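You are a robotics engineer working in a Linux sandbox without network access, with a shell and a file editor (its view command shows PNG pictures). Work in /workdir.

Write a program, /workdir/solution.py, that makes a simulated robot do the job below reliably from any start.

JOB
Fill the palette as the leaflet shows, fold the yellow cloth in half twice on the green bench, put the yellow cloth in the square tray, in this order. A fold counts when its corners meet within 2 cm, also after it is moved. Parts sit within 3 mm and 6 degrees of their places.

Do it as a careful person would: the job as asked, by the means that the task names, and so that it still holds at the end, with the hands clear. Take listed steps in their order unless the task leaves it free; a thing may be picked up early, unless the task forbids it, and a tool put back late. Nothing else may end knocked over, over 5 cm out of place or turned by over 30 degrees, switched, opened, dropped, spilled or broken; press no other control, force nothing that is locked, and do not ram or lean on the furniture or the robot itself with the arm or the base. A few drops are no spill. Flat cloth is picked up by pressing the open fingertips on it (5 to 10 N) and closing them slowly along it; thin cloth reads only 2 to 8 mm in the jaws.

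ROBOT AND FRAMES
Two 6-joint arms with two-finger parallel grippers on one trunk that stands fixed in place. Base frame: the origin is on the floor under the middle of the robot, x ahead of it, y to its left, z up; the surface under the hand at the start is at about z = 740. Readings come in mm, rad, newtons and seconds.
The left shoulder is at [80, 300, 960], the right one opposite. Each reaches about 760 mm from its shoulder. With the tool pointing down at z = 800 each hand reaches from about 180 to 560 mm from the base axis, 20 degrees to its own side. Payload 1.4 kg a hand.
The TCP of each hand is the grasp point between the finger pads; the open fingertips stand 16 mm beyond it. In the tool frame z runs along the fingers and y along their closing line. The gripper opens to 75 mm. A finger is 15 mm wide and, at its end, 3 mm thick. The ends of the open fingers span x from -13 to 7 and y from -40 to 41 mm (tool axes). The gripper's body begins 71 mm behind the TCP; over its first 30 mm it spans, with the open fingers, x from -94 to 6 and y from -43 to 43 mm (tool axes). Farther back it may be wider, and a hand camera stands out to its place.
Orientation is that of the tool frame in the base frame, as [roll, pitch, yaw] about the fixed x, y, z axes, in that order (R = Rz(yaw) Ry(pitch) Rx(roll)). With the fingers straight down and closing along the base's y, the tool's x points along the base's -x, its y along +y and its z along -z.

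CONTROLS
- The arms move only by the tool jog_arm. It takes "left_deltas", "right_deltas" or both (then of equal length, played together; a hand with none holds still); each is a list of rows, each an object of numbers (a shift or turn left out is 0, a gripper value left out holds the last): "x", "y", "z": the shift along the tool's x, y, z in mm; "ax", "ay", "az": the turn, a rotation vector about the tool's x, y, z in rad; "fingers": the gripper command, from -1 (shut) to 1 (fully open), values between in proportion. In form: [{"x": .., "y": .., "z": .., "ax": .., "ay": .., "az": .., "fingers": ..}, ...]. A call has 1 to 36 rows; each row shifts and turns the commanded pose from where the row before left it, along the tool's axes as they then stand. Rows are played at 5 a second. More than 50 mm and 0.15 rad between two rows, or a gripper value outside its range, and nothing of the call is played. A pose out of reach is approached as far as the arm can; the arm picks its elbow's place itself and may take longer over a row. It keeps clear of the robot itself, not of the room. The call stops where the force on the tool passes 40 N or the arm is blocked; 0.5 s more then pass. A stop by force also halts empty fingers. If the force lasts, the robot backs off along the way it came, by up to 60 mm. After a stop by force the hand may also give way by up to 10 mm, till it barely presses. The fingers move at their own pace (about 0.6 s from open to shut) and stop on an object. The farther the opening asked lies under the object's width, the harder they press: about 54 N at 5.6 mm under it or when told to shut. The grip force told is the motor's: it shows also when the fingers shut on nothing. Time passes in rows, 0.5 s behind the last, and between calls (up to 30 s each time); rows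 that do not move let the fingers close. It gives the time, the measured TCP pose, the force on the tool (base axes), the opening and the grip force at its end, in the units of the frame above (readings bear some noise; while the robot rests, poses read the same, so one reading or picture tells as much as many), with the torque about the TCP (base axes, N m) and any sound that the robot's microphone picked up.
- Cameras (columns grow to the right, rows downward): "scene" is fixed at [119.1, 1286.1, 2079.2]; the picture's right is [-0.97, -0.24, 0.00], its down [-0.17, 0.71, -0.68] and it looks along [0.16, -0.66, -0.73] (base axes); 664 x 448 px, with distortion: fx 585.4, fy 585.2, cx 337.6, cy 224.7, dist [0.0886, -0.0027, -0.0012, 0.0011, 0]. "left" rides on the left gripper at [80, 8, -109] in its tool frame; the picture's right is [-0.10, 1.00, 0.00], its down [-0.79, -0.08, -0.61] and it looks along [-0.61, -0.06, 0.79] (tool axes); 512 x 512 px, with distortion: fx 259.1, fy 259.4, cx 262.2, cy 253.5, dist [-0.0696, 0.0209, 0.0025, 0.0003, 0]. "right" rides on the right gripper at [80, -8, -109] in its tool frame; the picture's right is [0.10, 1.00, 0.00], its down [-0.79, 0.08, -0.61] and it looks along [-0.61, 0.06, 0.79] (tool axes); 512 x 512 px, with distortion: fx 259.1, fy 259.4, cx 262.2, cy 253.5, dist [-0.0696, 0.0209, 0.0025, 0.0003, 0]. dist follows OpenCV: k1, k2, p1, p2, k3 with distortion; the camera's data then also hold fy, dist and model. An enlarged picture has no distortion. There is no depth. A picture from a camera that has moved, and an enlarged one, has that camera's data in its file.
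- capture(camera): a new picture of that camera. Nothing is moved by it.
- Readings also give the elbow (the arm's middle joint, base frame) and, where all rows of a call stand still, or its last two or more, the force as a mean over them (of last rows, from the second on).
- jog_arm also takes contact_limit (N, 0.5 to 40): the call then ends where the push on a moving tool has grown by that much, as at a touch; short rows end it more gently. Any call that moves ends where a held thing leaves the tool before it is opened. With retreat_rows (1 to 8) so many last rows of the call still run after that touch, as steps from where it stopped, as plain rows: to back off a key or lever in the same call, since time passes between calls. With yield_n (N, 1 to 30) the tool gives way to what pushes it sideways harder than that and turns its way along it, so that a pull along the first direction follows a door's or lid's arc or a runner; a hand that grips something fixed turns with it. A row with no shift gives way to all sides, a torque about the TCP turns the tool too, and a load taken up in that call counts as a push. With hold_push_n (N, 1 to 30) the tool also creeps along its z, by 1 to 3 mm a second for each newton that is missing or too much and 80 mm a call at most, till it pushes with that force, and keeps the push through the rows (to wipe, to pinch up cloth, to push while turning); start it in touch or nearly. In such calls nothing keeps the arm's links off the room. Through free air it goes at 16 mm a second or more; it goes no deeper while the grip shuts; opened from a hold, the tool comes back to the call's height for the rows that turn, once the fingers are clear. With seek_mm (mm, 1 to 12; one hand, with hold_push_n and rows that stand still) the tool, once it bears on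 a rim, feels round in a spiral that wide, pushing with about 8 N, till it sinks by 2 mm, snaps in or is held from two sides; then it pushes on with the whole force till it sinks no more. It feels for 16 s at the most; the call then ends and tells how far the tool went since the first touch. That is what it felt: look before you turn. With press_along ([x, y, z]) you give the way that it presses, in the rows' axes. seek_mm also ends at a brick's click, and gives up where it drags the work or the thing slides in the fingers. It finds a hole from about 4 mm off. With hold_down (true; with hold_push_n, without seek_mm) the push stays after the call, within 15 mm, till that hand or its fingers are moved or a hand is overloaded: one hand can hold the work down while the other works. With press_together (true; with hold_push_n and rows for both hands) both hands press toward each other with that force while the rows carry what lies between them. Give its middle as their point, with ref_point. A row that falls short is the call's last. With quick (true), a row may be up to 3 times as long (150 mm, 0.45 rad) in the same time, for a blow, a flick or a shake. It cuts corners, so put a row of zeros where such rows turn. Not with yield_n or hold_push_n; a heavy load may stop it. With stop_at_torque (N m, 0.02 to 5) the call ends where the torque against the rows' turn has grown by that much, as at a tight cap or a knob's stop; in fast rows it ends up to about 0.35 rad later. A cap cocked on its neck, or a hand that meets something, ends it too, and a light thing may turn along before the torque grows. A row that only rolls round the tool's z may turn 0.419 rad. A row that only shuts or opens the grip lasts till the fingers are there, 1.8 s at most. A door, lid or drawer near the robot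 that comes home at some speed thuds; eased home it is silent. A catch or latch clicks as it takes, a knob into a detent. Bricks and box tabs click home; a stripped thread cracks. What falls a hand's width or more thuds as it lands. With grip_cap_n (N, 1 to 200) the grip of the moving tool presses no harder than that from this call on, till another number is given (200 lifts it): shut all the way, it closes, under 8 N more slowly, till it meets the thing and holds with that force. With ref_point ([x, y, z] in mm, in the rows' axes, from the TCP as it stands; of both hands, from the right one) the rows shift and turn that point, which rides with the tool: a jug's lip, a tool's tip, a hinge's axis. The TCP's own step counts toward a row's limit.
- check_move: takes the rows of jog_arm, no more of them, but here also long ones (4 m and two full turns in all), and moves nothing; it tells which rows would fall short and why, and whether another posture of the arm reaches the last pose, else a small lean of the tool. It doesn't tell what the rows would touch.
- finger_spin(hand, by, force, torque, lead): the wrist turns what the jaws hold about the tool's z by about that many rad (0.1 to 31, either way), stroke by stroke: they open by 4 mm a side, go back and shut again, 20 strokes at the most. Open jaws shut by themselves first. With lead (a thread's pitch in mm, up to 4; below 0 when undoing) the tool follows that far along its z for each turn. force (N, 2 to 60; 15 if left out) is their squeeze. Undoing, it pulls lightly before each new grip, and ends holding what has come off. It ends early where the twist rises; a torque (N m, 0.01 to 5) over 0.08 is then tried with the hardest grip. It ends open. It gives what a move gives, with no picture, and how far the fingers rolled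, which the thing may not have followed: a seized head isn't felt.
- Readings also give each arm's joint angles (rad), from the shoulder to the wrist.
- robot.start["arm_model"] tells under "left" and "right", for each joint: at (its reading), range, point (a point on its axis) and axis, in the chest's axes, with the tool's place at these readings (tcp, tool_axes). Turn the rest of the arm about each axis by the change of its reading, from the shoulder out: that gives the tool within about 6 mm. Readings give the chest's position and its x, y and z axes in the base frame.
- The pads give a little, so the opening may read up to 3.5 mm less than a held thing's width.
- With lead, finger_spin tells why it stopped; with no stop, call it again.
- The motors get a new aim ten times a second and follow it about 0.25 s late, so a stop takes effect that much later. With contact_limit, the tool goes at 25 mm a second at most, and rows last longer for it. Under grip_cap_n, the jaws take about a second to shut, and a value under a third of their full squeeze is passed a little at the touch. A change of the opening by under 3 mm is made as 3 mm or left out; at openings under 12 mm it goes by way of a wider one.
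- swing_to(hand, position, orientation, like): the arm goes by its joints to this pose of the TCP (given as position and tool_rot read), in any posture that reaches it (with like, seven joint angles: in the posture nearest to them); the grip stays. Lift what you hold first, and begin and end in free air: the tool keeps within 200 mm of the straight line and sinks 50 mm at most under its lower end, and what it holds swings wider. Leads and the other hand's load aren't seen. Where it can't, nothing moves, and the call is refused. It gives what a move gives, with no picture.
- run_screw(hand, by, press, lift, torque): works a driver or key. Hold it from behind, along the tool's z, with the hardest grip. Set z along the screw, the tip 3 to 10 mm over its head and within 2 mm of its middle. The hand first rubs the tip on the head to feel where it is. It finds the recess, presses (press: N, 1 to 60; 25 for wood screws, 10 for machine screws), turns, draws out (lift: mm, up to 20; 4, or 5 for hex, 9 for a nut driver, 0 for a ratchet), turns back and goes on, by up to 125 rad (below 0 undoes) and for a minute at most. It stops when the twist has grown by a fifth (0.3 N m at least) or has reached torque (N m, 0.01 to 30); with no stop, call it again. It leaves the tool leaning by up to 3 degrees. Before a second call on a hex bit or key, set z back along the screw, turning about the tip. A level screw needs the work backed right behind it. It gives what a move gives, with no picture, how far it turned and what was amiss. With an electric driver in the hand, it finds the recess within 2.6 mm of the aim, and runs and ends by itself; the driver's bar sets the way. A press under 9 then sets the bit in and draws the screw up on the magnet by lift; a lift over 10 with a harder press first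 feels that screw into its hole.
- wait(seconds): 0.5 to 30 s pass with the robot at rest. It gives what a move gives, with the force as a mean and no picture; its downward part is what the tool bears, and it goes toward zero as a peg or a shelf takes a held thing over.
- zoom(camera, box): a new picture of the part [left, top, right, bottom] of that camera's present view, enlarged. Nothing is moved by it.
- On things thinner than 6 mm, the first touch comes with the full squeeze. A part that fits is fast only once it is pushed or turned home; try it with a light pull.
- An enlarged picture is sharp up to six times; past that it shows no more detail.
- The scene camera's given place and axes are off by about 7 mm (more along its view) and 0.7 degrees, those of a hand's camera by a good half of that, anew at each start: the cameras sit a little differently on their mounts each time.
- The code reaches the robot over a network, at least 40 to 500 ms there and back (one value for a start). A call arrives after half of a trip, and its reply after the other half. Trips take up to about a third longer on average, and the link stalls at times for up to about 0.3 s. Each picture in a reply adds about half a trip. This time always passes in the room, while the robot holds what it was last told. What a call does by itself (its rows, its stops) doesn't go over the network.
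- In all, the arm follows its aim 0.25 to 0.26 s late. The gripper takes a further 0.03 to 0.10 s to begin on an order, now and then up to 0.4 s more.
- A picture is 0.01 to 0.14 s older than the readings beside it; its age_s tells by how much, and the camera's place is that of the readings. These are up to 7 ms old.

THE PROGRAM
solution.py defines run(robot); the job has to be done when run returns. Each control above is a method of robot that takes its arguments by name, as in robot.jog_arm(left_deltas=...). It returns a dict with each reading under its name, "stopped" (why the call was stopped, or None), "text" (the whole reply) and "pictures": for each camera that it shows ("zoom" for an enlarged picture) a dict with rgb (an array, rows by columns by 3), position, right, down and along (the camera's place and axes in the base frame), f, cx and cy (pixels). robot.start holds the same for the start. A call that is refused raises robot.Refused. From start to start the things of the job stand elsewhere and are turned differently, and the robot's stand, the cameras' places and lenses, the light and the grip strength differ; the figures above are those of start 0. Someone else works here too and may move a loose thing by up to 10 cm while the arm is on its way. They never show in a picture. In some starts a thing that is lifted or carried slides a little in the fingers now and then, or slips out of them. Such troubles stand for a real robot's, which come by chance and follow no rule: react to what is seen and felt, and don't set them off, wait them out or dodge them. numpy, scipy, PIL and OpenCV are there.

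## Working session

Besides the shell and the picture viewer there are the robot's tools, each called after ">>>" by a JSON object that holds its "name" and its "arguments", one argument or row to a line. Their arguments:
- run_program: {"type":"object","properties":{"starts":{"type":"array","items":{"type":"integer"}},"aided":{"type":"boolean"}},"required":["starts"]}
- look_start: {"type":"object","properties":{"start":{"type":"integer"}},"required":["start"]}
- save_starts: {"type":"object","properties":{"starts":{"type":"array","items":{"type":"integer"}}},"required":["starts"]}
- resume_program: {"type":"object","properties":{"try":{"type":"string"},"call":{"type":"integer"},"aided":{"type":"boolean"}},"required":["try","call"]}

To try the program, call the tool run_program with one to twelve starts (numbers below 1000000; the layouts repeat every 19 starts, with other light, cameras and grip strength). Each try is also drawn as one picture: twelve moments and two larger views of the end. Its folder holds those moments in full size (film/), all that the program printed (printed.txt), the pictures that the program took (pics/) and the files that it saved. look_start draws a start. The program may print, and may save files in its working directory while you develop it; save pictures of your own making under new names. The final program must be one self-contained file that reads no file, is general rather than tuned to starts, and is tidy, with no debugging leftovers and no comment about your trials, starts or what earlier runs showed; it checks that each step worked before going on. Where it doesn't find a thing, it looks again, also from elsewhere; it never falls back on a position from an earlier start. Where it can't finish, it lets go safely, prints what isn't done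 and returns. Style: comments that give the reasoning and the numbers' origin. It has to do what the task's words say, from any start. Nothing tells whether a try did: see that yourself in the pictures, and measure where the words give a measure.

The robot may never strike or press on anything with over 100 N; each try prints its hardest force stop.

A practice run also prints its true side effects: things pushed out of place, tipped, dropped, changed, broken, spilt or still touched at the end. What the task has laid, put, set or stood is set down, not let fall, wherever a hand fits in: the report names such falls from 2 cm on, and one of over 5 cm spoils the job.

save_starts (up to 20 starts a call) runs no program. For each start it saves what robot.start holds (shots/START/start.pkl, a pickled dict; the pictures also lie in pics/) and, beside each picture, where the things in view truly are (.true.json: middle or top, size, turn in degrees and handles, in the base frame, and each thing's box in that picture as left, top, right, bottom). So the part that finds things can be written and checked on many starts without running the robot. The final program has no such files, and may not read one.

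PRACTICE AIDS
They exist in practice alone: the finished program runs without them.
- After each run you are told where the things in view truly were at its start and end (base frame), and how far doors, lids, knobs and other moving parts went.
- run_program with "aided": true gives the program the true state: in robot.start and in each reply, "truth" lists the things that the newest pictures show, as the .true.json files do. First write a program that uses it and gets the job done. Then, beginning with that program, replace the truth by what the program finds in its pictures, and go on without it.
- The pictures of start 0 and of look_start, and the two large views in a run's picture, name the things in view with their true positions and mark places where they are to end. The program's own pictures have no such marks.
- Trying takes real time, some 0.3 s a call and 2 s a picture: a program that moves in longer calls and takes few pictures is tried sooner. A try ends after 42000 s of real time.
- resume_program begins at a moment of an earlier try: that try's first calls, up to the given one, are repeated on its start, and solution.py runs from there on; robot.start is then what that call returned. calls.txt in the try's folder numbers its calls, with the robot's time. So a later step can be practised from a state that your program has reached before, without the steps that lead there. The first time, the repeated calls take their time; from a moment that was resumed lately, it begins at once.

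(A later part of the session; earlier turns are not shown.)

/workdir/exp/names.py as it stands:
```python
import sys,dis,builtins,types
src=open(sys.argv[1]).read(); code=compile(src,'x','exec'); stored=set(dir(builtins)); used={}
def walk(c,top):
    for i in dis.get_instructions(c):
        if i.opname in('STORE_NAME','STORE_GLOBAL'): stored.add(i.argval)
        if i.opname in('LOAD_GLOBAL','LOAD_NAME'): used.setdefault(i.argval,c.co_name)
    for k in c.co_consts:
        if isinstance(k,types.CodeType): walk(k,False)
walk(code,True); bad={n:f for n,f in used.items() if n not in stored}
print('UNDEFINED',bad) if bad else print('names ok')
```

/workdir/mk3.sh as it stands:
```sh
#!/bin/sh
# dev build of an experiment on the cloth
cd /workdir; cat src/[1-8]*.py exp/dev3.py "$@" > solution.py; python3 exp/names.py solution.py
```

>>> {"name": "run_program", "arguments": {
  "starts": [10,14,19,2,21,25,28,38,44,47,6,9],
  "aided": true
}}

```text
start 10: the program ran to its end; ended at 395 s after 289 calls; force stops 0; side effects: none; picture: runs/057_start10/film.png
truly, at the start (base frame, mm): china palette middle [360.0, 318.0, 748.0], turned -90.0 degrees; yellow paint pan middle [613.0, 333.0, 753.0], turned -176.0 degrees; orange paint pan middle [447.0, 168.0, 749.0], turned -30.0 degrees; red paint pan middle [640.0, 296.0, 749.0], turned 178.0 degrees; purple paint pan middle [573.0, 380.0, 758.0], turned 86.0 degrees; blue paint pan middle [591.0, 165.0, 749.0], turned -60.0 degrees; green paint pan middle [516.0, 146.0, 749.0], turned 19.0 degrees; brown paint pan middle [479.0, 460.0, 755.0], turned 32.0 degrees; black paint pan middle [474.0, 332.0, 758.0], turned -102.0 degrees; yellow cloth middle [508.0, -8.0, 766.0], its own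 corners [[425.0, -3.0, 741.0], [488.0, -82.0, 741.0], [539.0, -84.0, 741.0], [587.0, 113.0, 741.0]], 24% lying open; green bench top [650.0, 250.0, 740.0], turned -90.0 degrees; square tray top [422.0, -273.0, 745.0], turned -86.0 degrees; square tray middle [422.0, -273.0, 755.0], turned -86.0 degrees
truly, at the end (base frame, mm): china palette middle [360.0, 318.0, 748.0], turned -90.0 degrees; yellow paint pan middle [613.0, 333.0, 753.0], turned -176.0 degrees; orange paint pan middle [388.0, 377.0, 765.0], turned -91.0 degrees; red paint pan middle [640.0, 296.0, 749.0], turned 178.0 degrees; purple paint pan middle [573.0, 380.0, 758.0], turned 86.0 degrees; blue paint pan middle [393.0, 329.0, 765.0], turned -98.0 degrees; green paint pan middle [391.0, 291.0, 765.0], turned 94.0 degrees; brown paint pan middle [479.0, 460.0, 755.0], turned 32.0 degrees; black paint pan middle [474.0, 332.0, 758.0], turned -102.0 degrees; yellow cloth middle [271.0, 134.0, 737.0], its own corners [[229.0, 196.0, 692.0], [220.0, 199.0, 688.0], [209.0, 193.0, 696.0], [231.0, 191.0, 692.0]], 22% lying open; green bench top [650.0, 250.0, 740.0], turned -90.0 degrees; square tray top [382.0, -289.0, 745.0], turned -91.0 degrees; pan board middle [515.0, 330.0, 744.0], turned -90.0 degrees; square tray middle [382.0, -289.0, 755.0], turned -91.0 degrees
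EXC Disturbed("stopped in row 4 (left hand): the arm was blocked (arm near the robot's body); the commanded pose is now the measured one") [('main', 2781), ('gather', 2770), ('snap', 2746), ('move', 313), ('move_both', 310)]

start 14: the program ran to its end; ended at 279 s after 207 calls; force stops 0; side effects: quay tray was pushed out of place; quay cloth is still touched; picture: runs/057_start14/film.png
truly, at the start (base frame, mm): china palette middle [305.0, 358.0, 748.0], turned -90.0 degrees; yellow paint pan middle [477.0, 335.0, 758.0], turned -20.0 degrees; orange paint pan middle [409.0, 321.0, 758.0], turned -132.0 degrees; red paint pan middle [595.0, 449.0, 749.0], turned -150.0 degrees; purple paint pan middle [403.0, 521.0, 758.0], turned -8.0 degrees; blue paint pan middle [503.0, 401.0, 758.0], turned 39.0 degrees; green paint pan middle [436.0, 452.0, 758.0], turned -143.0 degrees; brown paint pan middle [500.0, 524.0, 758.0], turned -90.0 degrees; black paint pan middle [434.0, 251.0, 749.0], turned -42.0 degrees; yellow cloth middle [472.0, 133.0, 760.0], its own corners [[409.0, 143.0, 741.0], [489.0, 73.0, 741.0], [540.0, 74.0, 741.0], [497.0, 280.0, 742.0]], 28% lying open; green bench top [600.0, 350.0, 740.0], turned -90.0 degrees; square tray top [352.0, -205.0, 745.0], turned -82.0 degrees; pan board middle [465.0, 430.0, 744.0], turned -90.0 degrees; square tray middle [352.0, -205.0, 755.0], turned -82.0 degrees
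truly, at the end (base frame, mm): china palette middle [305.0, 358.0, 748.0], turned -90.0 degrees; yellow paint pan middle [477.0, 335.0, 758.0], turned -20.0 degrees; orange paint pan middle [409.0, 321.0, 758.0], turned -132.0 degrees; red paint pan middle [595.0, 449.0, 749.0], turned -150.0 degrees; purple paint pan middle [403.0, 521.0, 758.0], turned -8.0 degrees; blue paint pan middle [503.0, 401.0, 758.0], turned 39.0 degrees; green paint pan middle [436.0, 452.0, 758.0], turned -143.0 degrees; brown paint pan middle [500.0, 524.0, 758.0], turned -90.0 degrees; black paint pan middle [434.0, 251.0, 749.0], turned -42.0 degrees; yellow cloth middle [309.0, 77.0, 755.0], its own corners [[228.0, 216.0, 756.0], [258.0, -13.0, 813.0], [255.0, -21.0, 804.0], [225.0, 207.0, 752.0]], 41% lying open; green bench top [600.0, 350.0, 740.0], turned -90.0 degrees; square tray top [369.0, -276.0, 745.0], turned -90.0 degrees; square tray middle [369.0, -276.0, 755.0], turned -90.0 degrees
EXC Disturbed('a point is out of reach') [('main', 2774), ('g', 2665), ('fold_again', 2485), ('go', 2478), ('over', 2474), ('sideways', 2389)]

start 19: the program ran to its end; ended at 520 s after 301 calls; force stops 0; side effects: quay tray was pushed out of place; picture: runs/057_start19/film.png
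truly, at the start (base frame, mm): china palette middle [254.0, 324.0, 748.0], turned -87.0 degrees; yellow paint pan middle [501.0, 333.0, 749.0], turned 176.0 degrees; orange paint pan middle [309.0, 170.0, 749.0], turned 100.0 degrees; red paint pan middle [450.0, 298.0, 758.0], turned 0.0 degrees; purple paint pan middle [443.0, 368.0, 758.0], turned 105.0 degrees; blue paint pan middle [463.0, 200.0, 755.0], turned -171.0 degrees; green paint pan middle [395.0, 299.0, 758.0], turned 86.0 degrees; brown paint pan middle [467.0, 443.0, 758.0], turned 19.0 degrees; black paint pan middle [366.0, 158.0, 749.0], turned -22.0 degrees; yellow cloth middle [393.0, 13.0, 759.0], its own corners [[321.0, 6.0, 741.0], [405.0, -57.0, 741.0], [456.0, -59.0, 741.0], [457.0, 156.0, 741.0]], 27% lying open; green bench top [550.0, 250.0, 740.0], turned -90.0 degrees; square tray top [305.0, -291.0, 745.0], turned -82.0 degrees; pan board middle [415.0, 330.0, 744.0], turned -90.0 degrees; square tray middle [305.0, -291.0, 755.0], turned -82.0 degrees
truly, at the end (base frame, mm): china palette middle [254.0, 324.0, 748.0], turned -87.0 degrees; yellow paint pan middle [501.0, 333.0, 749.0], turned 176.0 degrees; orange paint pan middle [278.0, 384.0, 765.0], turned 90.0 degrees; red paint pan middle [450.0, 298.0, 758.0], turned 0.0 degrees; purple paint pan middle [443.0, 368.0, 758.0], turned 105.0 degrees; blue paint pan middle [275.0, 344.0, 765.0], turned -91.0 degrees; green paint pan middle [395.0, 299.0, 758.0], turned 86.0 degrees; brown paint pan middle [467.0, 443.0, 758.0], turned 19.0 degrees; black paint pan middle [278.0, 295.0, 765.0], turned 90.0 degrees; yellow cloth middle [357.0, 129.0, 745.0], its own corners [[299.0, 214.0, 744.0], [305.0, 206.0, 745.0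], [305.0, 200.0, 756.0], [296.0, 212.0, 743.0]], 26% lying open; green bench top [550.0, 250.0, 740.0], turned -90.0 degrees; square tray top [360.0, -294.0, 745.0], turned -90.0 degrees; pan board middle [415.0, 330.0, 744.0], turned -90.0 degrees; square tray middle [360.0, -294.0, 755.0], turned -90.0 degrees; palette leaflet middle [728.0, 270.0, 873.0], turned -108.0 degrees

start 2: the program ran to its end; ended at 423 s after 287 calls; force stops 0; side effects: quay tray was pushed out of place; picture: runs/057_start2/film.png
truly, at the start (base frame, mm): china palette middle [308.0, 375.0, 748.0], turned -95.0 degrees; yellow paint pan middle [577.0, 383.0, 749.0], turned 132.0 degrees; orange paint pan middle [397.0, 215.0, 749.0], turned -163.0 degrees; red paint pan middle [500.0, 348.0, 758.0], turned 0.0 degrees; purple paint pan middle [479.0, 419.0, 758.0], turned -91.0 degrees; blue paint pan middle [472.0, 226.0, 749.0], turned -121.0 degrees; green paint pan middle [441.0, 356.0, 758.0], turned 65.0 degrees; brown paint pan middle [548.0, 498.0, 754.0], turned 169.0 degrees; black paint pan middle [314.0, 205.0, 749.0], turned 27.0 degrees; yellow cloth middle [431.0, 45.0, 760.0], its own corners [[369.0, 46.0, 741.0], [443.0, -25.0, 741.0], [477.0, -25.0, 741.0], [461.0, 190.0, 741.0]], 28% lying open; green bench top [600.0, 300.0, 740.0], turned -90.0 degrees; square tray top [325.0, -214.0, 745.0], turned -85.0 degrees; square tray middle [325.0, -214.0, 755.0], turned -85.0 degrees; pan board middle [465.0, 380.0, 744.0], turned -90.0 degrees
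truly, at the end (base frame, mm): china palette middle [308.0, 375.0, 748.0], turned -95.0 degrees; yellow paint pan middle [577.0, 383.0, 749.0], turned 132.0 degrees; orange paint pan middle [340.0, 433.0, 765.0], turned -90.0 degrees; red paint pan middle [500.0, 348.0, 758.0], turned 0.0 degrees; purple paint pan middle [479.0, 419.0, 758.0], turned -91.0 degrees; blue paint pan middle [335.0, 389.0, 765.0], turned -90.0 degrees; green paint pan middle [441.0, 356.0, 758.0], turned 65.0 degrees; brown paint pan middle [548.0, 498.0, 754.0], turned 169.0 degrees; black paint pan middle [199.0, 222.0, 753.0], turned -152.0 degrees; yellow cloth middle [300.0, 151.0, 745.0], its own corners [[232.0, 205.0, 742.0], [224.0, 209.0, 744.0], [215.0, 211.0, 759.0], [231.0, 207.0, 741.0]], 28% lying open; green bench top [600.0, 300.0, 740.0], turned -90.0 degrees; square tray top [359.0, -275.0, 745.0], turned -90.0 degrees; pan board middle [465.0, 380.0, 744.0], turned -90.0 degrees; square tray middle [359.0, -275.0, 755.0], turned -90.0 degrees
EXC Disturbed("stopped in row 14 (left hand): the arm was blocked (arm near the robot's body); the commanded pose is now the measured one") [('main', 2781), ('gather', 2770), ('snap', 2746), ('move', 313), ('move_both', 310)]

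start 21: the program ran to its end; ended at 416 s after 302 calls; force stops 0; side effects: quay tray was pushed out of place; picture: runs/057_start21/film.png
truly, at the start (base frame, mm): china palette middle [308.0, 375.0, 748.0], turned -95.0 degrees; yellow paint pan middle [577.0, 383.0, 749.0], turned 132.0 degrees; orange paint pan middle [397.0, 215.0, 749.0], turned -163.0 degrees; red paint pan middle [500.0, 348.0, 758.0], turned 0.0 degrees; purple paint pan middle [479.0, 419.0, 758.0], turned -91.0 degrees; blue paint pan middle [472.0, 226.0, 749.0], turned -121.0 degrees; green paint pan middle [441.0, 356.0, 758.0], turned 65.0 degrees; brown paint pan middle [548.0, 498.0, 754.0], turned 169.0 degrees; black paint pan middle [314.0, 205.0, 749.0], turned 27.0 degrees; yellow cloth middle [431.0, 45.0, 760.0], its own corners [[369.0, 46.0, 741.0], [443.0, -25.0, 741.0], [477.0, -25.0, 741.0], [461.0, 190.0, 741.0]], 28% lying open; green bench top [600.0, 300.0, 740.0], turned -90.0 degrees; square tray top [325.0, -214.0, 745.0], turned -85.0 degrees; pan board middle [465.0, 380.0, 744.0], turned -90.0 degrees; square tray middle [325.0, -214.0, 755.0], turned -85.0 degrees
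truly, at the end (base frame, mm): china palette middle [308.0, 375.0, 748.0], turned -95.0 degrees; yellow paint pan middle [577.0, 383.0, 749.0], turned 132.0 degrees; red paint pan middle [500.0, 348.0, 758.0], turned 0.0 degrees; purple paint pan middle [479.0, 419.0, 758.0], turned -91.0 degrees; green paint pan middle [441.0, 356.0, 758.0], turned 65.0 degrees; brown paint pan middle [548.0, 498.0, 754.0], turned 169.0 degrees; yellow cloth middle [362.0, 136.0, 745.0], its own corners [[295.0, 201.0, 753.0], [290.0, 210.0, 743.0], [277.0, 208.0, 756.0], [298.0, 205.0, 742.0]], 27% lying open; green bench top [600.0, 300.0, 740.0], turned -90.0 degrees; square tray top [358.0, -277.0, 745.0], turned -90.0 degrees; pan board middle [465.0, 380.0, 744.0], turned -90.0 degrees; square tray middle [358.0, -277.0, 755.0], turned -90.0 degrees

start 25: the program ran to its end; ended at 398 s after 296 calls; force stops 0; side effects: quay tray was pushed out of place; picture: runs/057_start25/film.png
truly, at the start (base frame, mm): china palette middle [308.0, 319.0, 748.0], turned -83.0 degrees; yellow paint pan middle [583.0, 380.0, 749.0], turned 164.0 degrees; orange paint pan middle [419.0, 216.0, 749.0], turned -5.0 degrees; red paint pan middle [509.0, 373.0, 758.0], turned 118.0 degrees; purple paint pan middle [517.0, 426.0, 758.0], turned -71.0 degrees; blue paint pan middle [560.0, 216.0, 749.0], turned -49.0 degrees; green paint pan middle [430.0, 411.0, 758.0], turned 0.0 degrees; brown paint pan middle [503.0, 499.0, 758.0], turned 125.0 degrees; black paint pan middle [433.0, 314.0, 758.0], turned 170.0 degrees; yellow cloth middle [404.0, 81.0, 760.0], its own corners [[336.0, 107.0, 741.0], [390.0, 15.0, 741.0], [444.0, -7.0, 741.0], [530.0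, 174.0, 741.0]], 25% lying open; green bench top [600.0, 300.0, 740.0], turned -90.0 degrees; square tray top [339.0, -134.0, 745.0], turned -94.0 degrees; square tray middle [339.0, -134.0, 755.0], turned -94.0 degrees; pan board middle [465.0, 380.0, 744.0], turned -90.0 degrees
truly, at the end (base frame, mm): china palette middle [308.0, 319.0, 748.0], turned -83.0 degrees; yellow paint pan middle [583.0, 380.0, 749.0], turned 164.0 degrees; orange paint pan middle [328.0, 381.0, 765.0], turned 90.0 degrees; red paint pan middle [509.0, 373.0, 758.0], turned 118.0 degrees; purple paint pan middle [517.0, 426.0, 758.0], turned -71.0 degrees; blue paint pan middle [334.0, 337.0, 765.0], turned -89.0 degrees; green paint pan middle [430.0, 411.0, 758.0], turned 0.0 degrees; brown paint pan middle [503.0, 499.0, 758.0], turned 125.0 degrees; black paint pan middle [433.0, 314.0, 758.0], turned 170.0 degrees; yellow cloth middle [370.0, 98.0, 746.0], its own corners [[304.0, 168.0, 752.0], [301.0, 166.0, 742.0], [294.0, 170.0, 760.0], [316.0, 174.0, 741.0]], 25% lying open; green bench top [600.0, 300.0, 740.0], turned -90.0 degrees; square tray top [369.0, -292.0, 745.0], turned -90.0 degrees; pan board middle [465.0, 380.0, 744.0], turned -90.0 degrees; square tray middle [369.0, -292.0, 755.0], turned -90.0 degrees

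start 28: the program ran to its end; ended at 347 s after 227 calls; force stops 0; side effects: quay cloth is still touched; picture: runs/057_start28/film.png
truly, at the start (base frame, mm): china palette middle [354.0, 339.0, 748.0], turned -90.0 degrees; yellow paint pan middle [645.0, 393.0, 749.0], turned -19.0 degrees; orange paint pan middle [433.0, 200.0, 749.0], turned -57.0 degrees; red paint pan middle [541.0, 381.0, 758.0], turned -19.0 degrees; purple paint pan middle [480.0, 474.0, 758.0], turned -90.0 degrees; blue paint pan middle [550.0, 285.0, 758.0], turned -90.0 degrees; green paint pan middle [502.0, 204.0, 749.0], turned -137.0 degrees; brown paint pan middle [569.0, 480.0, 758.0], turned -53.0 degrees; black paint pan middle [480.0, 348.0, 758.0], turned -90.0 degrees; yellow cloth middle [432.0, 95.0, 759.0], its own corners [[364.0, 108.0, 741.0], [425.0, 18.0, 741.0], [474.0, 13.0, 741.0], [548.0, 186.0, 743.0]], 24% lying open; green bench top [650.0, 300.0, 740.0], turned -90.0 degrees; square tray top [395.0, -236.0, 745.0], turned -99.0 degrees; pan board middle [515.0, 380.0, 744.0], turned -90.0 degrees; square tray middle [395.0, -236.0, 755.0], turned -99.0 degrees
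truly, at the end (base frame, mm): china palette middle [354.0, 339.0, 748.0], turned -90.0 degrees; yellow paint pan middle [645.0, 393.0, 749.0], turned -19.0 degrees; orange paint pan middle [385.0, 400.0, 765.0], turned -91.0 degrees; red paint pan middle [541.0, 381.0, 758.0], turned -19.0 degrees; purple paint pan middle [480.0, 474.0, 758.0], turned -90.0 degrees; blue paint pan middle [550.0, 285.0, 758.0], turned -90.0 degrees; green paint pan middle [381.0, 354.0, 765.0], turned -91.0 degrees; brown paint pan middle [569.0, 480.0, 758.0], turned -53.0 degrees; black paint pan middle [480.0, 348.0, 758.0], turned -90.0 degrees; yellow cloth middle [319.0, 147.0, 746.0], its own corners [[246.0, 216.0, 743.0], [244.0, 217.0, 770.0], [257.0, 209.0, 763.0], [244.0, 206.0, 743.0]], 26% lying open; green bench top [650.0, 300.0, 740.0], turned -90.0 degrees; square tray top [379.0, -268.0, 745.0], turned -91.0 degrees; pan board middle [515.0, 380.0, 744.0], turned -90.0 degrees; square tray middle [379.0, -268.0, 755.0], turned -91.0 degrees
EXC Disturbed('the hand fell short') [('main', 2774), ('g', 2665), ('fold_again', 2501), ('move', 313), ('move_both', 310)]

start 38: the program ran to its end; ended at 288 s after 221 calls; force stops 0; side effects: quay tray was pushed out of place; quay cloth is still touched; picture: runs/057_start38/film.png
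truly, at the start (base frame, mm): china palette middle [254.0, 324.0, 748.0], turned -87.0 degrees; yellow paint pan middle [501.0, 333.0, 749.0], turned 176.0 degrees; orange paint pan middle [309.0, 170.0, 749.0], turned 100.0 degrees; red paint pan middle [450.0, 298.0, 758.0], turned 0.0 degrees; purple paint pan middle [443.0, 368.0, 758.0], turned 105.0 degrees; blue paint pan middle [463.0, 200.0, 755.0], turned -171.0 degrees; green paint pan middle [395.0, 299.0, 758.0], turned 86.0 degrees; brown paint pan middle [467.0, 443.0, 758.0], turned 19.0 degrees; black paint pan middle [366.0, 158.0, 749.0], turned -22.0 degrees; yellow cloth middle [393.0, 13.0, 759.0], its own corners [[321.0, 6.0, 741.0], [405.0, -57.0, 741.0], [456.0, -59.0, 741.0], [457.0, 156.0, 741.0]], 27% lying open; green bench top [550.0, 250.0, 740.0], turned -90.0 degrees; square tray top [305.0, -291.0, 745.0], turned -82.0 degrees; pan board middle [415.0, 330.0, 744.0], turned -90.0 degrees; square tray middle [305.0, -291.0, 755.0], turned -82.0 degrees
truly, at the end (base frame, mm): china palette middle [254.0, 324.0, 748.0], turned -87.0 degrees; yellow paint pan middle [501.0, 333.0, 749.0], turned 176.0 degrees; orange paint pan middle [278.0, 384.0, 765.0], turned 91.0 degrees; red paint pan middle [450.0, 298.0, 758.0], turned 0.0 degrees; purple paint pan middle [443.0, 368.0, 758.0], turned 105.0 degrees; blue paint pan middle [459.0, 194.0, 754.0], turned 180.0 degrees; green paint pan middle [395.0, 299.0, 758.0], turned 86.0 degrees; brown paint pan middle [467.0, 443.0, 758.0], turned 19.0 degrees; black paint pan middle [280.0, 296.0, 765.0], turned 90.0 degrees; yellow cloth middle [319.0, 48.0, 745.0], its own corners [[245.0, 197.0, 743.0], [257.0, -67.0, 785.0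], [261.0, -80.0, 764.0], [245.0, 196.0, 741.0]], 45% lying open; green bench top [550.0, 250.0, 740.0], turned -90.0 degrees; square tray top [358.0, -294.0, 745.0], turned -90.0 degrees; square tray middle [358.0, -294.0, 755.0], turned -90.0 degrees; pan board middle [415.0, 330.0, 744.0], turned -90.0 degrees
EXC Disturbed('a point is out of reach') [('main', 2774), ('g', 2665), ('fold_again', 2460), ('sideways', 2389)]

start 44: the program ran to its end; ended at 367 s after 274 calls; force stops 0; side effects: quay tray was pushed out of place; picture: runs/057_start44/film.png
truly, at the start (base frame, mm): china palette middle [308.0, 319.0, 748.0], turned -83.0 degrees; yellow paint pan middle [583.0, 380.0, 749.0], turned 164.0 degrees; orange paint pan middle [419.0, 216.0, 749.0], turned -5.0 degrees; red paint pan middle [509.0, 373.0, 758.0], turned 118.0 degrees; purple paint pan middle [517.0, 426.0, 758.0], turned -71.0 degrees; blue paint pan middle [560.0, 216.0, 749.0], turned -49.0 degrees; green paint pan middle [430.0, 411.0, 758.0], turned 0.0 degrees; brown paint pan middle [503.0, 499.0, 758.0], turned 125.0 degrees; black paint pan middle [433.0, 314.0, 758.0], turned 170.0 degrees; yellow cloth middle [404.0, 81.0, 760.0], its own corners [[336.0, 107.0, 741.0], [390.0, 15.0, 741.0], [444.0, -7.0, 741.0], [530.0, 174.0, 741.0]], 25% lying open; green bench top [600.0, 300.0, 740.0], turned -90.0 degrees; square tray top [339.0, -134.0, 745.0], turned -94.0 degrees; square tray middle [339.0, -134.0, 755.0], turned -94.0 degrees; pan board middle [465.0, 380.0, 744.0], turned -90.0 degrees
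truly, at the end (base frame, mm): china palette middle [308.0, 319.0, 748.0], turned -83.0 degrees; yellow paint pan middle [583.0, 380.0, 749.0], turned 164.0 degrees; orange paint pan middle [326.0, 379.0, 765.0], turned 90.0 degrees; red paint pan middle [509.0, 373.0, 758.0], turned 118.0 degrees; purple paint pan middle [517.0, 426.0, 758.0], turned -71.0 degrees; blue paint pan middle [330.0, 336.0, 765.0], turned -90.0 degrees; green paint pan middle [430.0, 411.0, 758.0], turned 0.0 degrees; brown paint pan middle [503.0, 499.0, 758.0], turned 125.0 degrees; black paint pan middle [433.0, 314.0, 758.0], turned 170.0 degrees; yellow cloth middle [308.0, 142.0, 745.0], its own corners [[245.0, 203.0, 742.0], [236.0, 201.0, 742.0], [226.0, 210.0, 759.0], [247.0, 205.0, 741.0]], 27% lying open; green bench top [600.0, 300.0, 740.0], turned -90.0 degrees; square tray top [369.0, -292.0, 745.0], turned -90.0 degrees; pan board middle [465.0, 380.0, 744.0], turned -90.0 degrees; square tray middle [369.0, -292.0, 755.0], turned -90.0 degrees
EXC Disturbed("stopped in row 14 (left hand): the arm was blocked (arm near the robot's body); the commanded pose is now the measured one") [('main', 2781), ('gather', 2770), ('snap', 2746), ('move', 313), ('move_both', 310)]

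start 47: the program ran to its end; ended at 485 s after 293 calls; force stops 0; side effects: none; picture: runs/057_start47/film.png
truly, at the start (base frame, mm): china palette middle [354.0, 339.0, 748.0], turned -90.0 degrees; yellow paint pan middle [645.0, 393.0, 749.0], turned -19.0 degrees; orange paint pan middle [433.0, 200.0, 749.0], turned -57.0 degrees; red paint pan middle [541.0, 381.0, 758.0], turned -19.0 degrees; purple paint pan middle [480.0, 474.0, 758.0], turned -90.0 degrees; blue paint pan middle [550.0, 285.0, 758.0], turned -90.0 degrees; green paint pan middle [502.0, 204.0, 749.0], turned -137.0 degrees; brown paint pan middle [569.0, 480.0, 758.0], turned -53.0 degrees; black paint pan middle [480.0, 348.0, 758.0], turned -90.0 degrees; yellow cloth middle [432.0, 95.0, 759.0], its own corners [[364.0, 108.0, 741.0], [425.0, 18.0, 741.0], [474.0, 13.0, 741.0], [548.0, 186.0, 743.0]], 24% lying open; green bench top [650.0, 300.0, 740.0], turned -90.0 degrees; square tray top [395.0, -236.0, 745.0], turned -99.0 degrees; pan board middle [515.0, 380.0, 744.0], turned -90.0 degrees; square tray middle [395.0, -236.0, 755.0], turned -99.0 degrees
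truly, at the end (base frame, mm): china palette middle [354.0, 339.0, 748.0], turned -90.0 degrees; yellow paint pan middle [645.0, 393.0, 749.0], turned -19.0 degrees; orange paint pan middle [380.0, 396.0, 765.0], turned -91.0 degrees; red paint pan middle [541.0, 381.0, 758.0], turned -19.0 degrees; purple paint pan middle [480.0, 474.0, 758.0], turned -90.0 degrees; blue paint pan middle [550.0, 285.0, 758.0], turned -90.0 degrees; green paint pan middle [379.0, 355.0, 765.0], turned -91.0 degrees; brown paint pan middle [569.0, 480.0, 758.0], turned -53.0 degrees; black paint pan middle [480.0, 348.0, 758.0], turned -90.0 degrees; yellow cloth middle [380.0, 131.0, 745.0], its own corners [[313.0, 199.0, 746.0], [326.0, 195.0, 744.0], [320.0, 197.0, 770.0], [308.0, 195.0, 743.0]], 26% lying open; green bench top [650.0, 300.0, 740.0], turned -90.0 degrees; square tray top [381.0, -269.0, 745.0], turned -91.0 degrees; pan board middle [515.0, 380.0, 744.0], turned -90.0 degrees; square tray middle [381.0, -269.0, 755.0], turned -91.0 degrees

start 6: the program ran to its end; ended at 469 s after 292 calls; force stops 1, the hardest at 44 N; side effects: quay tray was pushed out of place; picture: runs/057_start6/film.png
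truly, at the start (base frame, mm): china palette middle [308.0, 319.0, 748.0], turned -83.0 degrees; yellow paint pan middle [583.0, 380.0, 749.0], turned 164.0 degrees; orange paint pan middle [419.0, 216.0, 749.0], turned -5.0 degrees; red paint pan middle [509.0, 373.0, 758.0], turned 118.0 degrees; purple paint pan middle [517.0, 426.0, 758.0], turned -71.0 degrees; blue paint pan middle [560.0, 216.0, 749.0], turned -49.0 degrees; green paint pan middle [430.0, 411.0, 758.0], turned 0.0 degrees; brown paint pan middle [503.0, 499.0, 758.0], turned 125.0 degrees; black paint pan middle [433.0, 314.0, 758.0], turned 170.0 degrees; yellow cloth middle [404.0, 81.0, 760.0], its own corners [[336.0, 107.0, 741.0], [390.0, 15.0, 741.0], [444.0, -7.0, 741.0], [530.0, 174.0, 741.0]], 25% lying open; green bench top [600.0, 300.0, 740.0], turned -90.0 degrees; square tray top [339.0, -134.0, 745.0], turned -94.0 degrees; square tray middle [339.0, -134.0, 755.0], turned -94.0 degrees; pan board middle [465.0, 380.0, 744.0], turned -90.0 degrees
truly, at the end (base frame, mm): china palette middle [309.0, 319.0, 748.0], turned -83.0 degrees; yellow paint pan middle [583.0, 380.0, 749.0], turned 164.0 degrees; orange paint pan middle [327.0, 380.0, 765.0], turned 88.0 degrees; red paint pan middle [509.0, 373.0, 758.0], turned 118.0 degrees; purple paint pan middle [517.0, 426.0, 758.0], turned -71.0 degrees; blue paint pan middle [331.0, 336.0, 765.0], turned -90.0 degrees; green paint pan middle [430.0, 411.0, 758.0], turned 0.0 degrees; brown paint pan middle [503.0, 499.0, 758.0], turned 125.0 degrees; black paint pan middle [433.0, 314.0, 758.0], turned 170.0 degrees; yellow cloth middle [303.0, 138.0, 745.0], its own corners [[244.0, 210.0, 747.0], [239.0, 217.0,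 761.0], [229.0, 200.0, 773.0], [245.0, 211.0, 745.0]], 28% lying open; green bench top [600.0, 300.0, 740.0], turned -90.0 degrees; square tray top [366.0, -290.0, 745.0], turned -90.0 degrees; pan board middle [465.0, 380.0, 744.0], turned -90.0 degrees; square tray middle [366.0, -290.0, 755.0], turned -90.0 degrees

start 9: the program ran to its end; ended at 285 s after 212 calls; force stops 0; side effects: quay cloth is still touched; picture: runs/057_start9/film.png
truly, at the start (base frame, mm): china palette middle [354.0, 339.0, 748.0], turned -90.0 degrees; yellow paint pan middle [645.0, 393.0, 749.0], turned -19.0 degrees; orange paint pan middle [433.0, 200.0, 749.0], turned -57.0 degrees; red paint pan middle [541.0, 381.0, 758.0], turned -19.0 degrees; purple paint pan middle [480.0, 474.0, 758.0], turned -90.0 degrees; blue paint pan middle [550.0, 285.0, 758.0], turned -90.0 degrees; green paint pan middle [502.0, 204.0, 749.0], turned -137.0 degrees; brown paint pan middle [569.0, 480.0, 758.0], turned -53.0 degrees; black paint pan middle [480.0, 348.0, 758.0], turned -90.0 degrees; yellow cloth middle [432.0, 95.0, 759.0], its own corners [[364.0, 108.0, 741.0], [425.0, 18.0, 741.0], [474.0, 13.0, 741.0], [548.0, 186.0, 743.0]], 24% lying open; green bench top [650.0, 300.0, 740.0], turned -90.0 degrees; square tray top [395.0, -236.0, 745.0], turned -99.0 degrees; pan board middle [515.0, 380.0, 744.0], turned -90.0 degrees; square tray middle [395.0, -236.0, 755.0], turned -99.0 degrees
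truly, at the end (base frame, mm): china palette middle [354.0, 339.0, 748.0], turned -90.0 degrees; yellow paint pan middle [645.0, 393.0, 749.0], turned -19.0 degrees; orange paint pan middle [379.0, 399.0, 765.0], turned -90.0 degrees; red paint pan middle [541.0, 381.0, 758.0], turned -19.0 degrees; purple paint pan middle [480.0, 474.0, 758.0], turned -90.0 degrees; blue paint pan middle [550.0, 285.0, 758.0], turned -90.0 degrees; green paint pan middle [378.0, 356.0, 765.0], turned -90.0 degrees; brown paint pan middle [569.0, 480.0, 758.0], turned -53.0 degrees; black paint pan middle [480.0, 348.0, 758.0], turned -90.0 degrees; yellow cloth middle [337.0, 58.0, 754.0], its own corners [[257.0, 194.0, 743.0], [279.0, -44.0, 807.0], [296.0, -52.0, 814.0], [241.0, 190.0, 746.0]], 41% lying open; green bench top [650.0, 300.0, 740.0], turned -90.0 degrees; square tray middle [381.0, -271.0, 755.0], turned -90.0 degrees; pan board middle [515.0, 380.0, 744.0], turned -90.0 degrees
EXC Disturbed('a point is out of reach') [('main', 2774), ('g', 2665), ('fold_again', 2485), ('go', 2478), ('over', 2474), ('sideways', 2389)]
```

```bash
cd /workdir; for f in runs/057_start*; do echo "== $f"; cat $f/story.txt; done
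```

```text
== runs/057_start10
pans(t0,r0,tr0) s s F1 
 drop 3,3,2 | 20,1,3 
 iron0.02 0,1,2 | 1,7,1 F2 
 fold2 -2,0,2 | -1,7,4 | 5,-1,8 = 10 
 iron y -2,0,2 | -2,7,5 | 1,-1,10 = 10 
 iron x -2,0,1 | -5,6,4 | -8,-4,7 = 11 
   side shut -2,4,-1 | -12,8,-3 | -23,16,47 = 54 | real 893
== runs/057_start14
pans(t0,r0,tr0) s s F1 
 drop 3,4,4 | 7,2,2 
 iron0.02 3,10,3 | -3,12,0 F2 ! | real 601
== runs/057_start19
pans(t0,r0,tr0) s s F1 
 drop 0,-1,2 | 8,2,4 
 iron0.05 -1,-1,1 | 3,1,2 F2 
 fold2 -1,1,2 | -4,2,9 | -4,-15,14 = 20 
 iron y 0,0,1 | -4,5,7 | -2,-13,9 = 18 
 iron x -1,0,1 | -3,6,6 | -5,-14,9 = 20 
   side shut 0,1,9 | -6,9,13 | 2,-3,16 = 16 
 side -1,-1,6 | -8,9,7 | -1,-5,15 = 17 
   diag shut 7,0,2 | 16,-13,5 | 12,-16,8 = 21 
 diag 3,2,1 | 9,-6,2 | 9,-12,13 = 19 | real 1195
== runs/057_start2
pans(t0,r0,tr0) s s F1 
 drop 7,2,4 | 15,3,4 
 iron0.02 1,0,5 | 8,2,1 F2 
 fold2 1,2,1 | -7,11,2 | -8,2,6 = 13 
 iron y 1,2,1 | -8,11,3 | -11,1,5 = 13 
 iron x 1,2,1 | -1,11,19 | -9,-2,26 = 27 
   side shut 2,-1,11 | -11,5,9 | -1,-2,11 = 15 
 side 1,1,8 | -9,11,11 | -10,4,10 = 17 
   diag shut 3,-2,0 | -4,1,1 | -11,1,28 = 31 | real 936
== runs/057_start21
pans(t0,r0,tr0) s s F1 
 drop 11,1,-3 | 11,5,7 
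 iron0.05 -1,0,3 | 0,4,2 F2 
 fold2 0,1,2 | -3,14,2 | 0,0,18 = 21 
 iron y -1,1,2 | -5,13,1 | -5,7,11 = 13 
 iron x -1,0,2 | -5,12,2 | -9,6,10 = 14 
   diag shut 9,-8,1 | 13,-4,2 | 5,-8,25 = 26 
 diag 1,0,2 | 2,4,0 | -2,0,24 = 24 
   side shut -9,-6,9 | -13,5,5 | -22,3,11 = 24 
 side -3,-4,11 | -8,5,1 | -21,3,14 = 25 | real 898
== runs/057_start25
pans(t0,r0,tr0) s s F1 
 drop 4,0,4 | 8,8,1 
 iron0.05 -6,-2,0 | -2,3,1 F2 
 fold2 -6,-1,1 | -14,5,4 | -2,-3,9 = 15 
 iron y -6,-1,1 | -15,5,1 | -13,-1,5 = 15 
 iron x -6,-1,2 | -17,5,0 | -16,-1,3 = 17 
   diag shut -4,-4,1 | 1,-13,3 | 4,-6,19 = 20 
 diag -7,-1,1 | -5,-6,3 | -10,-3,20 = 22 
   side shut -19,-8,1 | -13,-15,-2 | -18,-6,23 = 29 
 side -12,-6,11 | -15,-8,1 | -22,-4,19 = 29 | real 848
== runs/057_start28
pans(t0,r0,tr0) s s F1 
 drop 7,15,-3 | 5,8,1 
 iron0.02 3,10,2 | -1,7,1 F2 ! | real 748
== runs/057_start38
pans(t0,r0,tr0) s s F1 
 drop 12,1,9 | 10,4,6 
 iron0.02 -1,0,1 | 2,2,2 F2 ! | real 579
== runs/057_start44
pans(t0,r0,tr0) s s F1 
 drop 2,-2,0 | 6,8,2 
 iron0.02 0,0,2 | 1,6,1 F2 
 fold2 1,2,2 | -2,-10,17 | 2,-11,19 = 22 
 iron y -3,-1,2 | -12,5,9 | 4,27,27 = 38 
 iron x -1,-1,1 | -12,0,5 | -19,10,16 = 26 
   diag shut -1,-1,1 | -7,-6,2 | -3,-8,27 = 28 | real 826
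== runs/057_start47
pans(t0,r0,tr0) s s F1 
 drop 2,8,-2 | 5,8,3 
 iron0.05 1,7,0 | 1,7,2 F2 
 fold2 -2,3,2 | 2,15,5 | -1,8,12 = 15 
 iron y -2,3,2 | 0,14,6 | -3,8,11 = 15 
 iron x -2,3,2 | 0,14,6 | -3,8,12 = 15 
   side shut -1,2,3 | -5,7,0 | -6,8,18 = 20 
 side 2,-4,15 | -1,9,9 | -1,12,20 = 23 
   diag shut 14,-7,1 | 23,-2,1 | 17,-3,25 = 30 
 diag 5,4,3 | 18,0,1 | 12,2,27 = 29 | real 1037
== runs/057_start6
pans(t0,r0,tr0) s s F1 
 drop 3,1,0 | 8,2,3 
 iron0.02 -2,-1,2 | 1,3,2 F2 
 fold2 0,1,2 | 1,12,17 | -1,-15,19 = 27 
 iron y 0,1,1 | -4,0,18 | 6,-2,19 = 20 
 iron x -1,0,1 | -4,8,18 | -20,-4,11 = 23 
   side shut -2,0,1 | -2,-8,16 | -13,3,6 = 18 
 side -2,-1,1 | -8,1,17 | -19,-5,17 = 25 
   diag shut 6,-11,1 | 3,-17,17 | 1,-13,36 = 38 
 diag -1,-1,2 | -6,6,16 | -16,-11,28 = 34 | real 1132
== runs/057_start9
pans(t0,r0,tr0) s s F1 
 drop 14,1,-5 | 13,6,5 
 iron0.05 16,4,-3 | 2,6,1 F2 ! | real 641
```

```bash
cd /workdir && wc -l src/*.py && cat exp/e40.py
```

```text
   357 src/10_base.py
   163 src/20_view.py
   246 src/30_calib.py
   239 src/35_bench.py
   225 src/40_pans.py
   335 src/45_fill.py
    49 src/50_tray.py
   241 src/60_clothsee.py
   721 src/70_fold.py
    46 src/90_run.py
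  2622 total
# ironing strokes after both folds, then gathering
LIMIT[:]=[2000,8,1900]
FLAP.update(left=33.0,right=33.0); STAGGER=0.0
def iron(F,arm,end,way,tilt,force,wide=JAW):
    rig=F.rig
    last=stance(F.bench,arm,end-way*wide/2,heading(way))
    if last is None: raise Disturbed('no stance')
    T=pitched(shifted(last,-way*(wide-14)/2),-way,tilt)
    rig.move(arm,above(arm,BENCH+45),above(arm,BENCH+45,T),shifted(T,UP*16),opening=14)
    rig.settle({arm:shifted(T,UP*16)},2,2)
    rig.play({arm:[T]},step=6)
    rig.play({arm:[bearing(arm,shifted(T,UP*2),-UP*force*.85)]},step=6,loaded=True)
    down,forward=np.array([-UP,way])@T[:3,:3]
    def press(widths): return rig.send({arm:[row(forward*go/2,[0,0,0],w) for w,go in zip(widths,np.diff(widths,prepend=widths[0]))]},hold_push_n=force,press_along=down.tolist(),ref_point=TIPS.tolist())
    press([14]*4); a=arm.pose; report('   pressed')
    st=press([*np.linspace(14,wide,13),wide]); b=arm.pose
    arm.opening,arm.aim=wide,arm.read_of(bearing(arm,arm.pose,-UP*force*.85))
    tl=lambda P:round(float(np.arcsin(P[2,1]*np.sign(P[:3,1]@way))),3)
    note('  IRON',arm.name,'tilt',tilt,tl(a),tl(b),'force',force,'down',tips_of(a)-tips_of(T),'slid',tips_of(b)-tips_of(a),st,'lean',round(np.arccos(-T[2,2]),2)); report('   swept')
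    rig.play({arm:[above(arm,tips_of(arm.pose)[2]+12,arm.pose)]},step=10); rig.move(arm,above(arm,BENCH+55,arm.pose))
TILT=[0.02,0.05][START%2]
def snap(F,arm,p,outward):
    rig=F.rig
    for turn in (0,0.3,-0.3,0.6,-0.6):
        T=above(arm,BENCH+50,camera_on(arm,hand_down(heading(-outward)+turn,0.28),p,190,(0,-0.35)))
        if F.bench.allows(arm,T,BENCH+40,0.04): rig.move(arm,T,opening=JAW); rig.look(arm,p,150); break
def pat_border(F,start,end):
    rig=F.rig; way=unit(start-end); far=np.cross(way,UP); say('drop'); TAG[0]='iron1'
    for arm,c in ((rig.left,start),(rig.right,end)):
        p=c-way*arm.side*16; o=unit(way*arm.side-far)
        snap(F,arm,c,o); iron(F,arm,p-far*12,-far,TILT,6); snap(F,arm,c,o)
    say('iron%.2f'%TILT)
Folder.pat_border=pat_border
def room_to_palette(F,p,way):
    for k in range(-20,30):
        if within(*apply(inverse(F.palette),p+way*k)[:2],np.add(PALETTE_HALF,9)): return k
    return 30
def gather(F,kind,corner,way,far):
    rig,arm=F.rig,F.rig.left; o=unit(way-far); C=own()
    if kind=='diag':
        tip=at_height(C.mean(0),BENCH); tip=tip+o*((C-tip)@o).max(); opening=40
        T=stance(F.bench,arm,tip-o*(opening/2-5),heading(o))
        rig.move(arm,above(arm,BENCH+50,T),opening=opening); pinch(rig,arm,T,opening,8,-o,3.0,2.0)
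    else:
        tip=at_height(C.mean(0),BENCH); opening=56
        T=stance(F.bench,arm,tip-o*8,heading(o)+np.pi/2)
        rig.move(arm,above(arm,BENCH+50,T),opening=opening); pinch(rig,arm,T,opening,6)
    note('  gather w',arm.width); say('  '+kind+' shut')
    rig.play({arm:[above(arm,tips_of(arm.pose)[2]+3,arm.pose)]},step=10)
    rig.fingers([arm],20,2); rig.move(arm,above(arm,BENCH+55,arm.pose),step=15); snap(F,arm,corner,o); say(kind)
def main(rig,pal):
    F=ready(rig,pal); F.place[1]-=0; arm=rig.left
    if not until(F,lambda:F.folded,4): return
    F.cloth=see_cloth(rig,F.spot); F.fold_again(); say('fold2'); TAG[0]='iron2'
    F.cloth=see_cloth(rig,F.spot); way,far=F.cloth.axes(); o=unit(way-far); rig.move(rig.right,parked(rig.right))
    c=at_height(own().mean(0),BENCH); snap(F,arm,c,o)
    p=c+far*12; iron(F,arm,p+way*min(12,room_to_palette(F,p,way)),way,TILT,6); snap(F,arm,c,o); say('iron y')
    c=at_height(own().mean(0),BENCH); iron(F,arm,c-way*12-far*14,-far,TILT,6); snap(F,arm,c,o); say('iron x')
    TAG[0]='gather'
    for kind in (['diag','side'] if START%4<2 else ['side','diag']):
        c=at_height(own().mean(0),BENCH); note('room',room_to_palette(F,c,o),room_to_palette(F,c,way)); gather(F,kind,c,way,far)
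```

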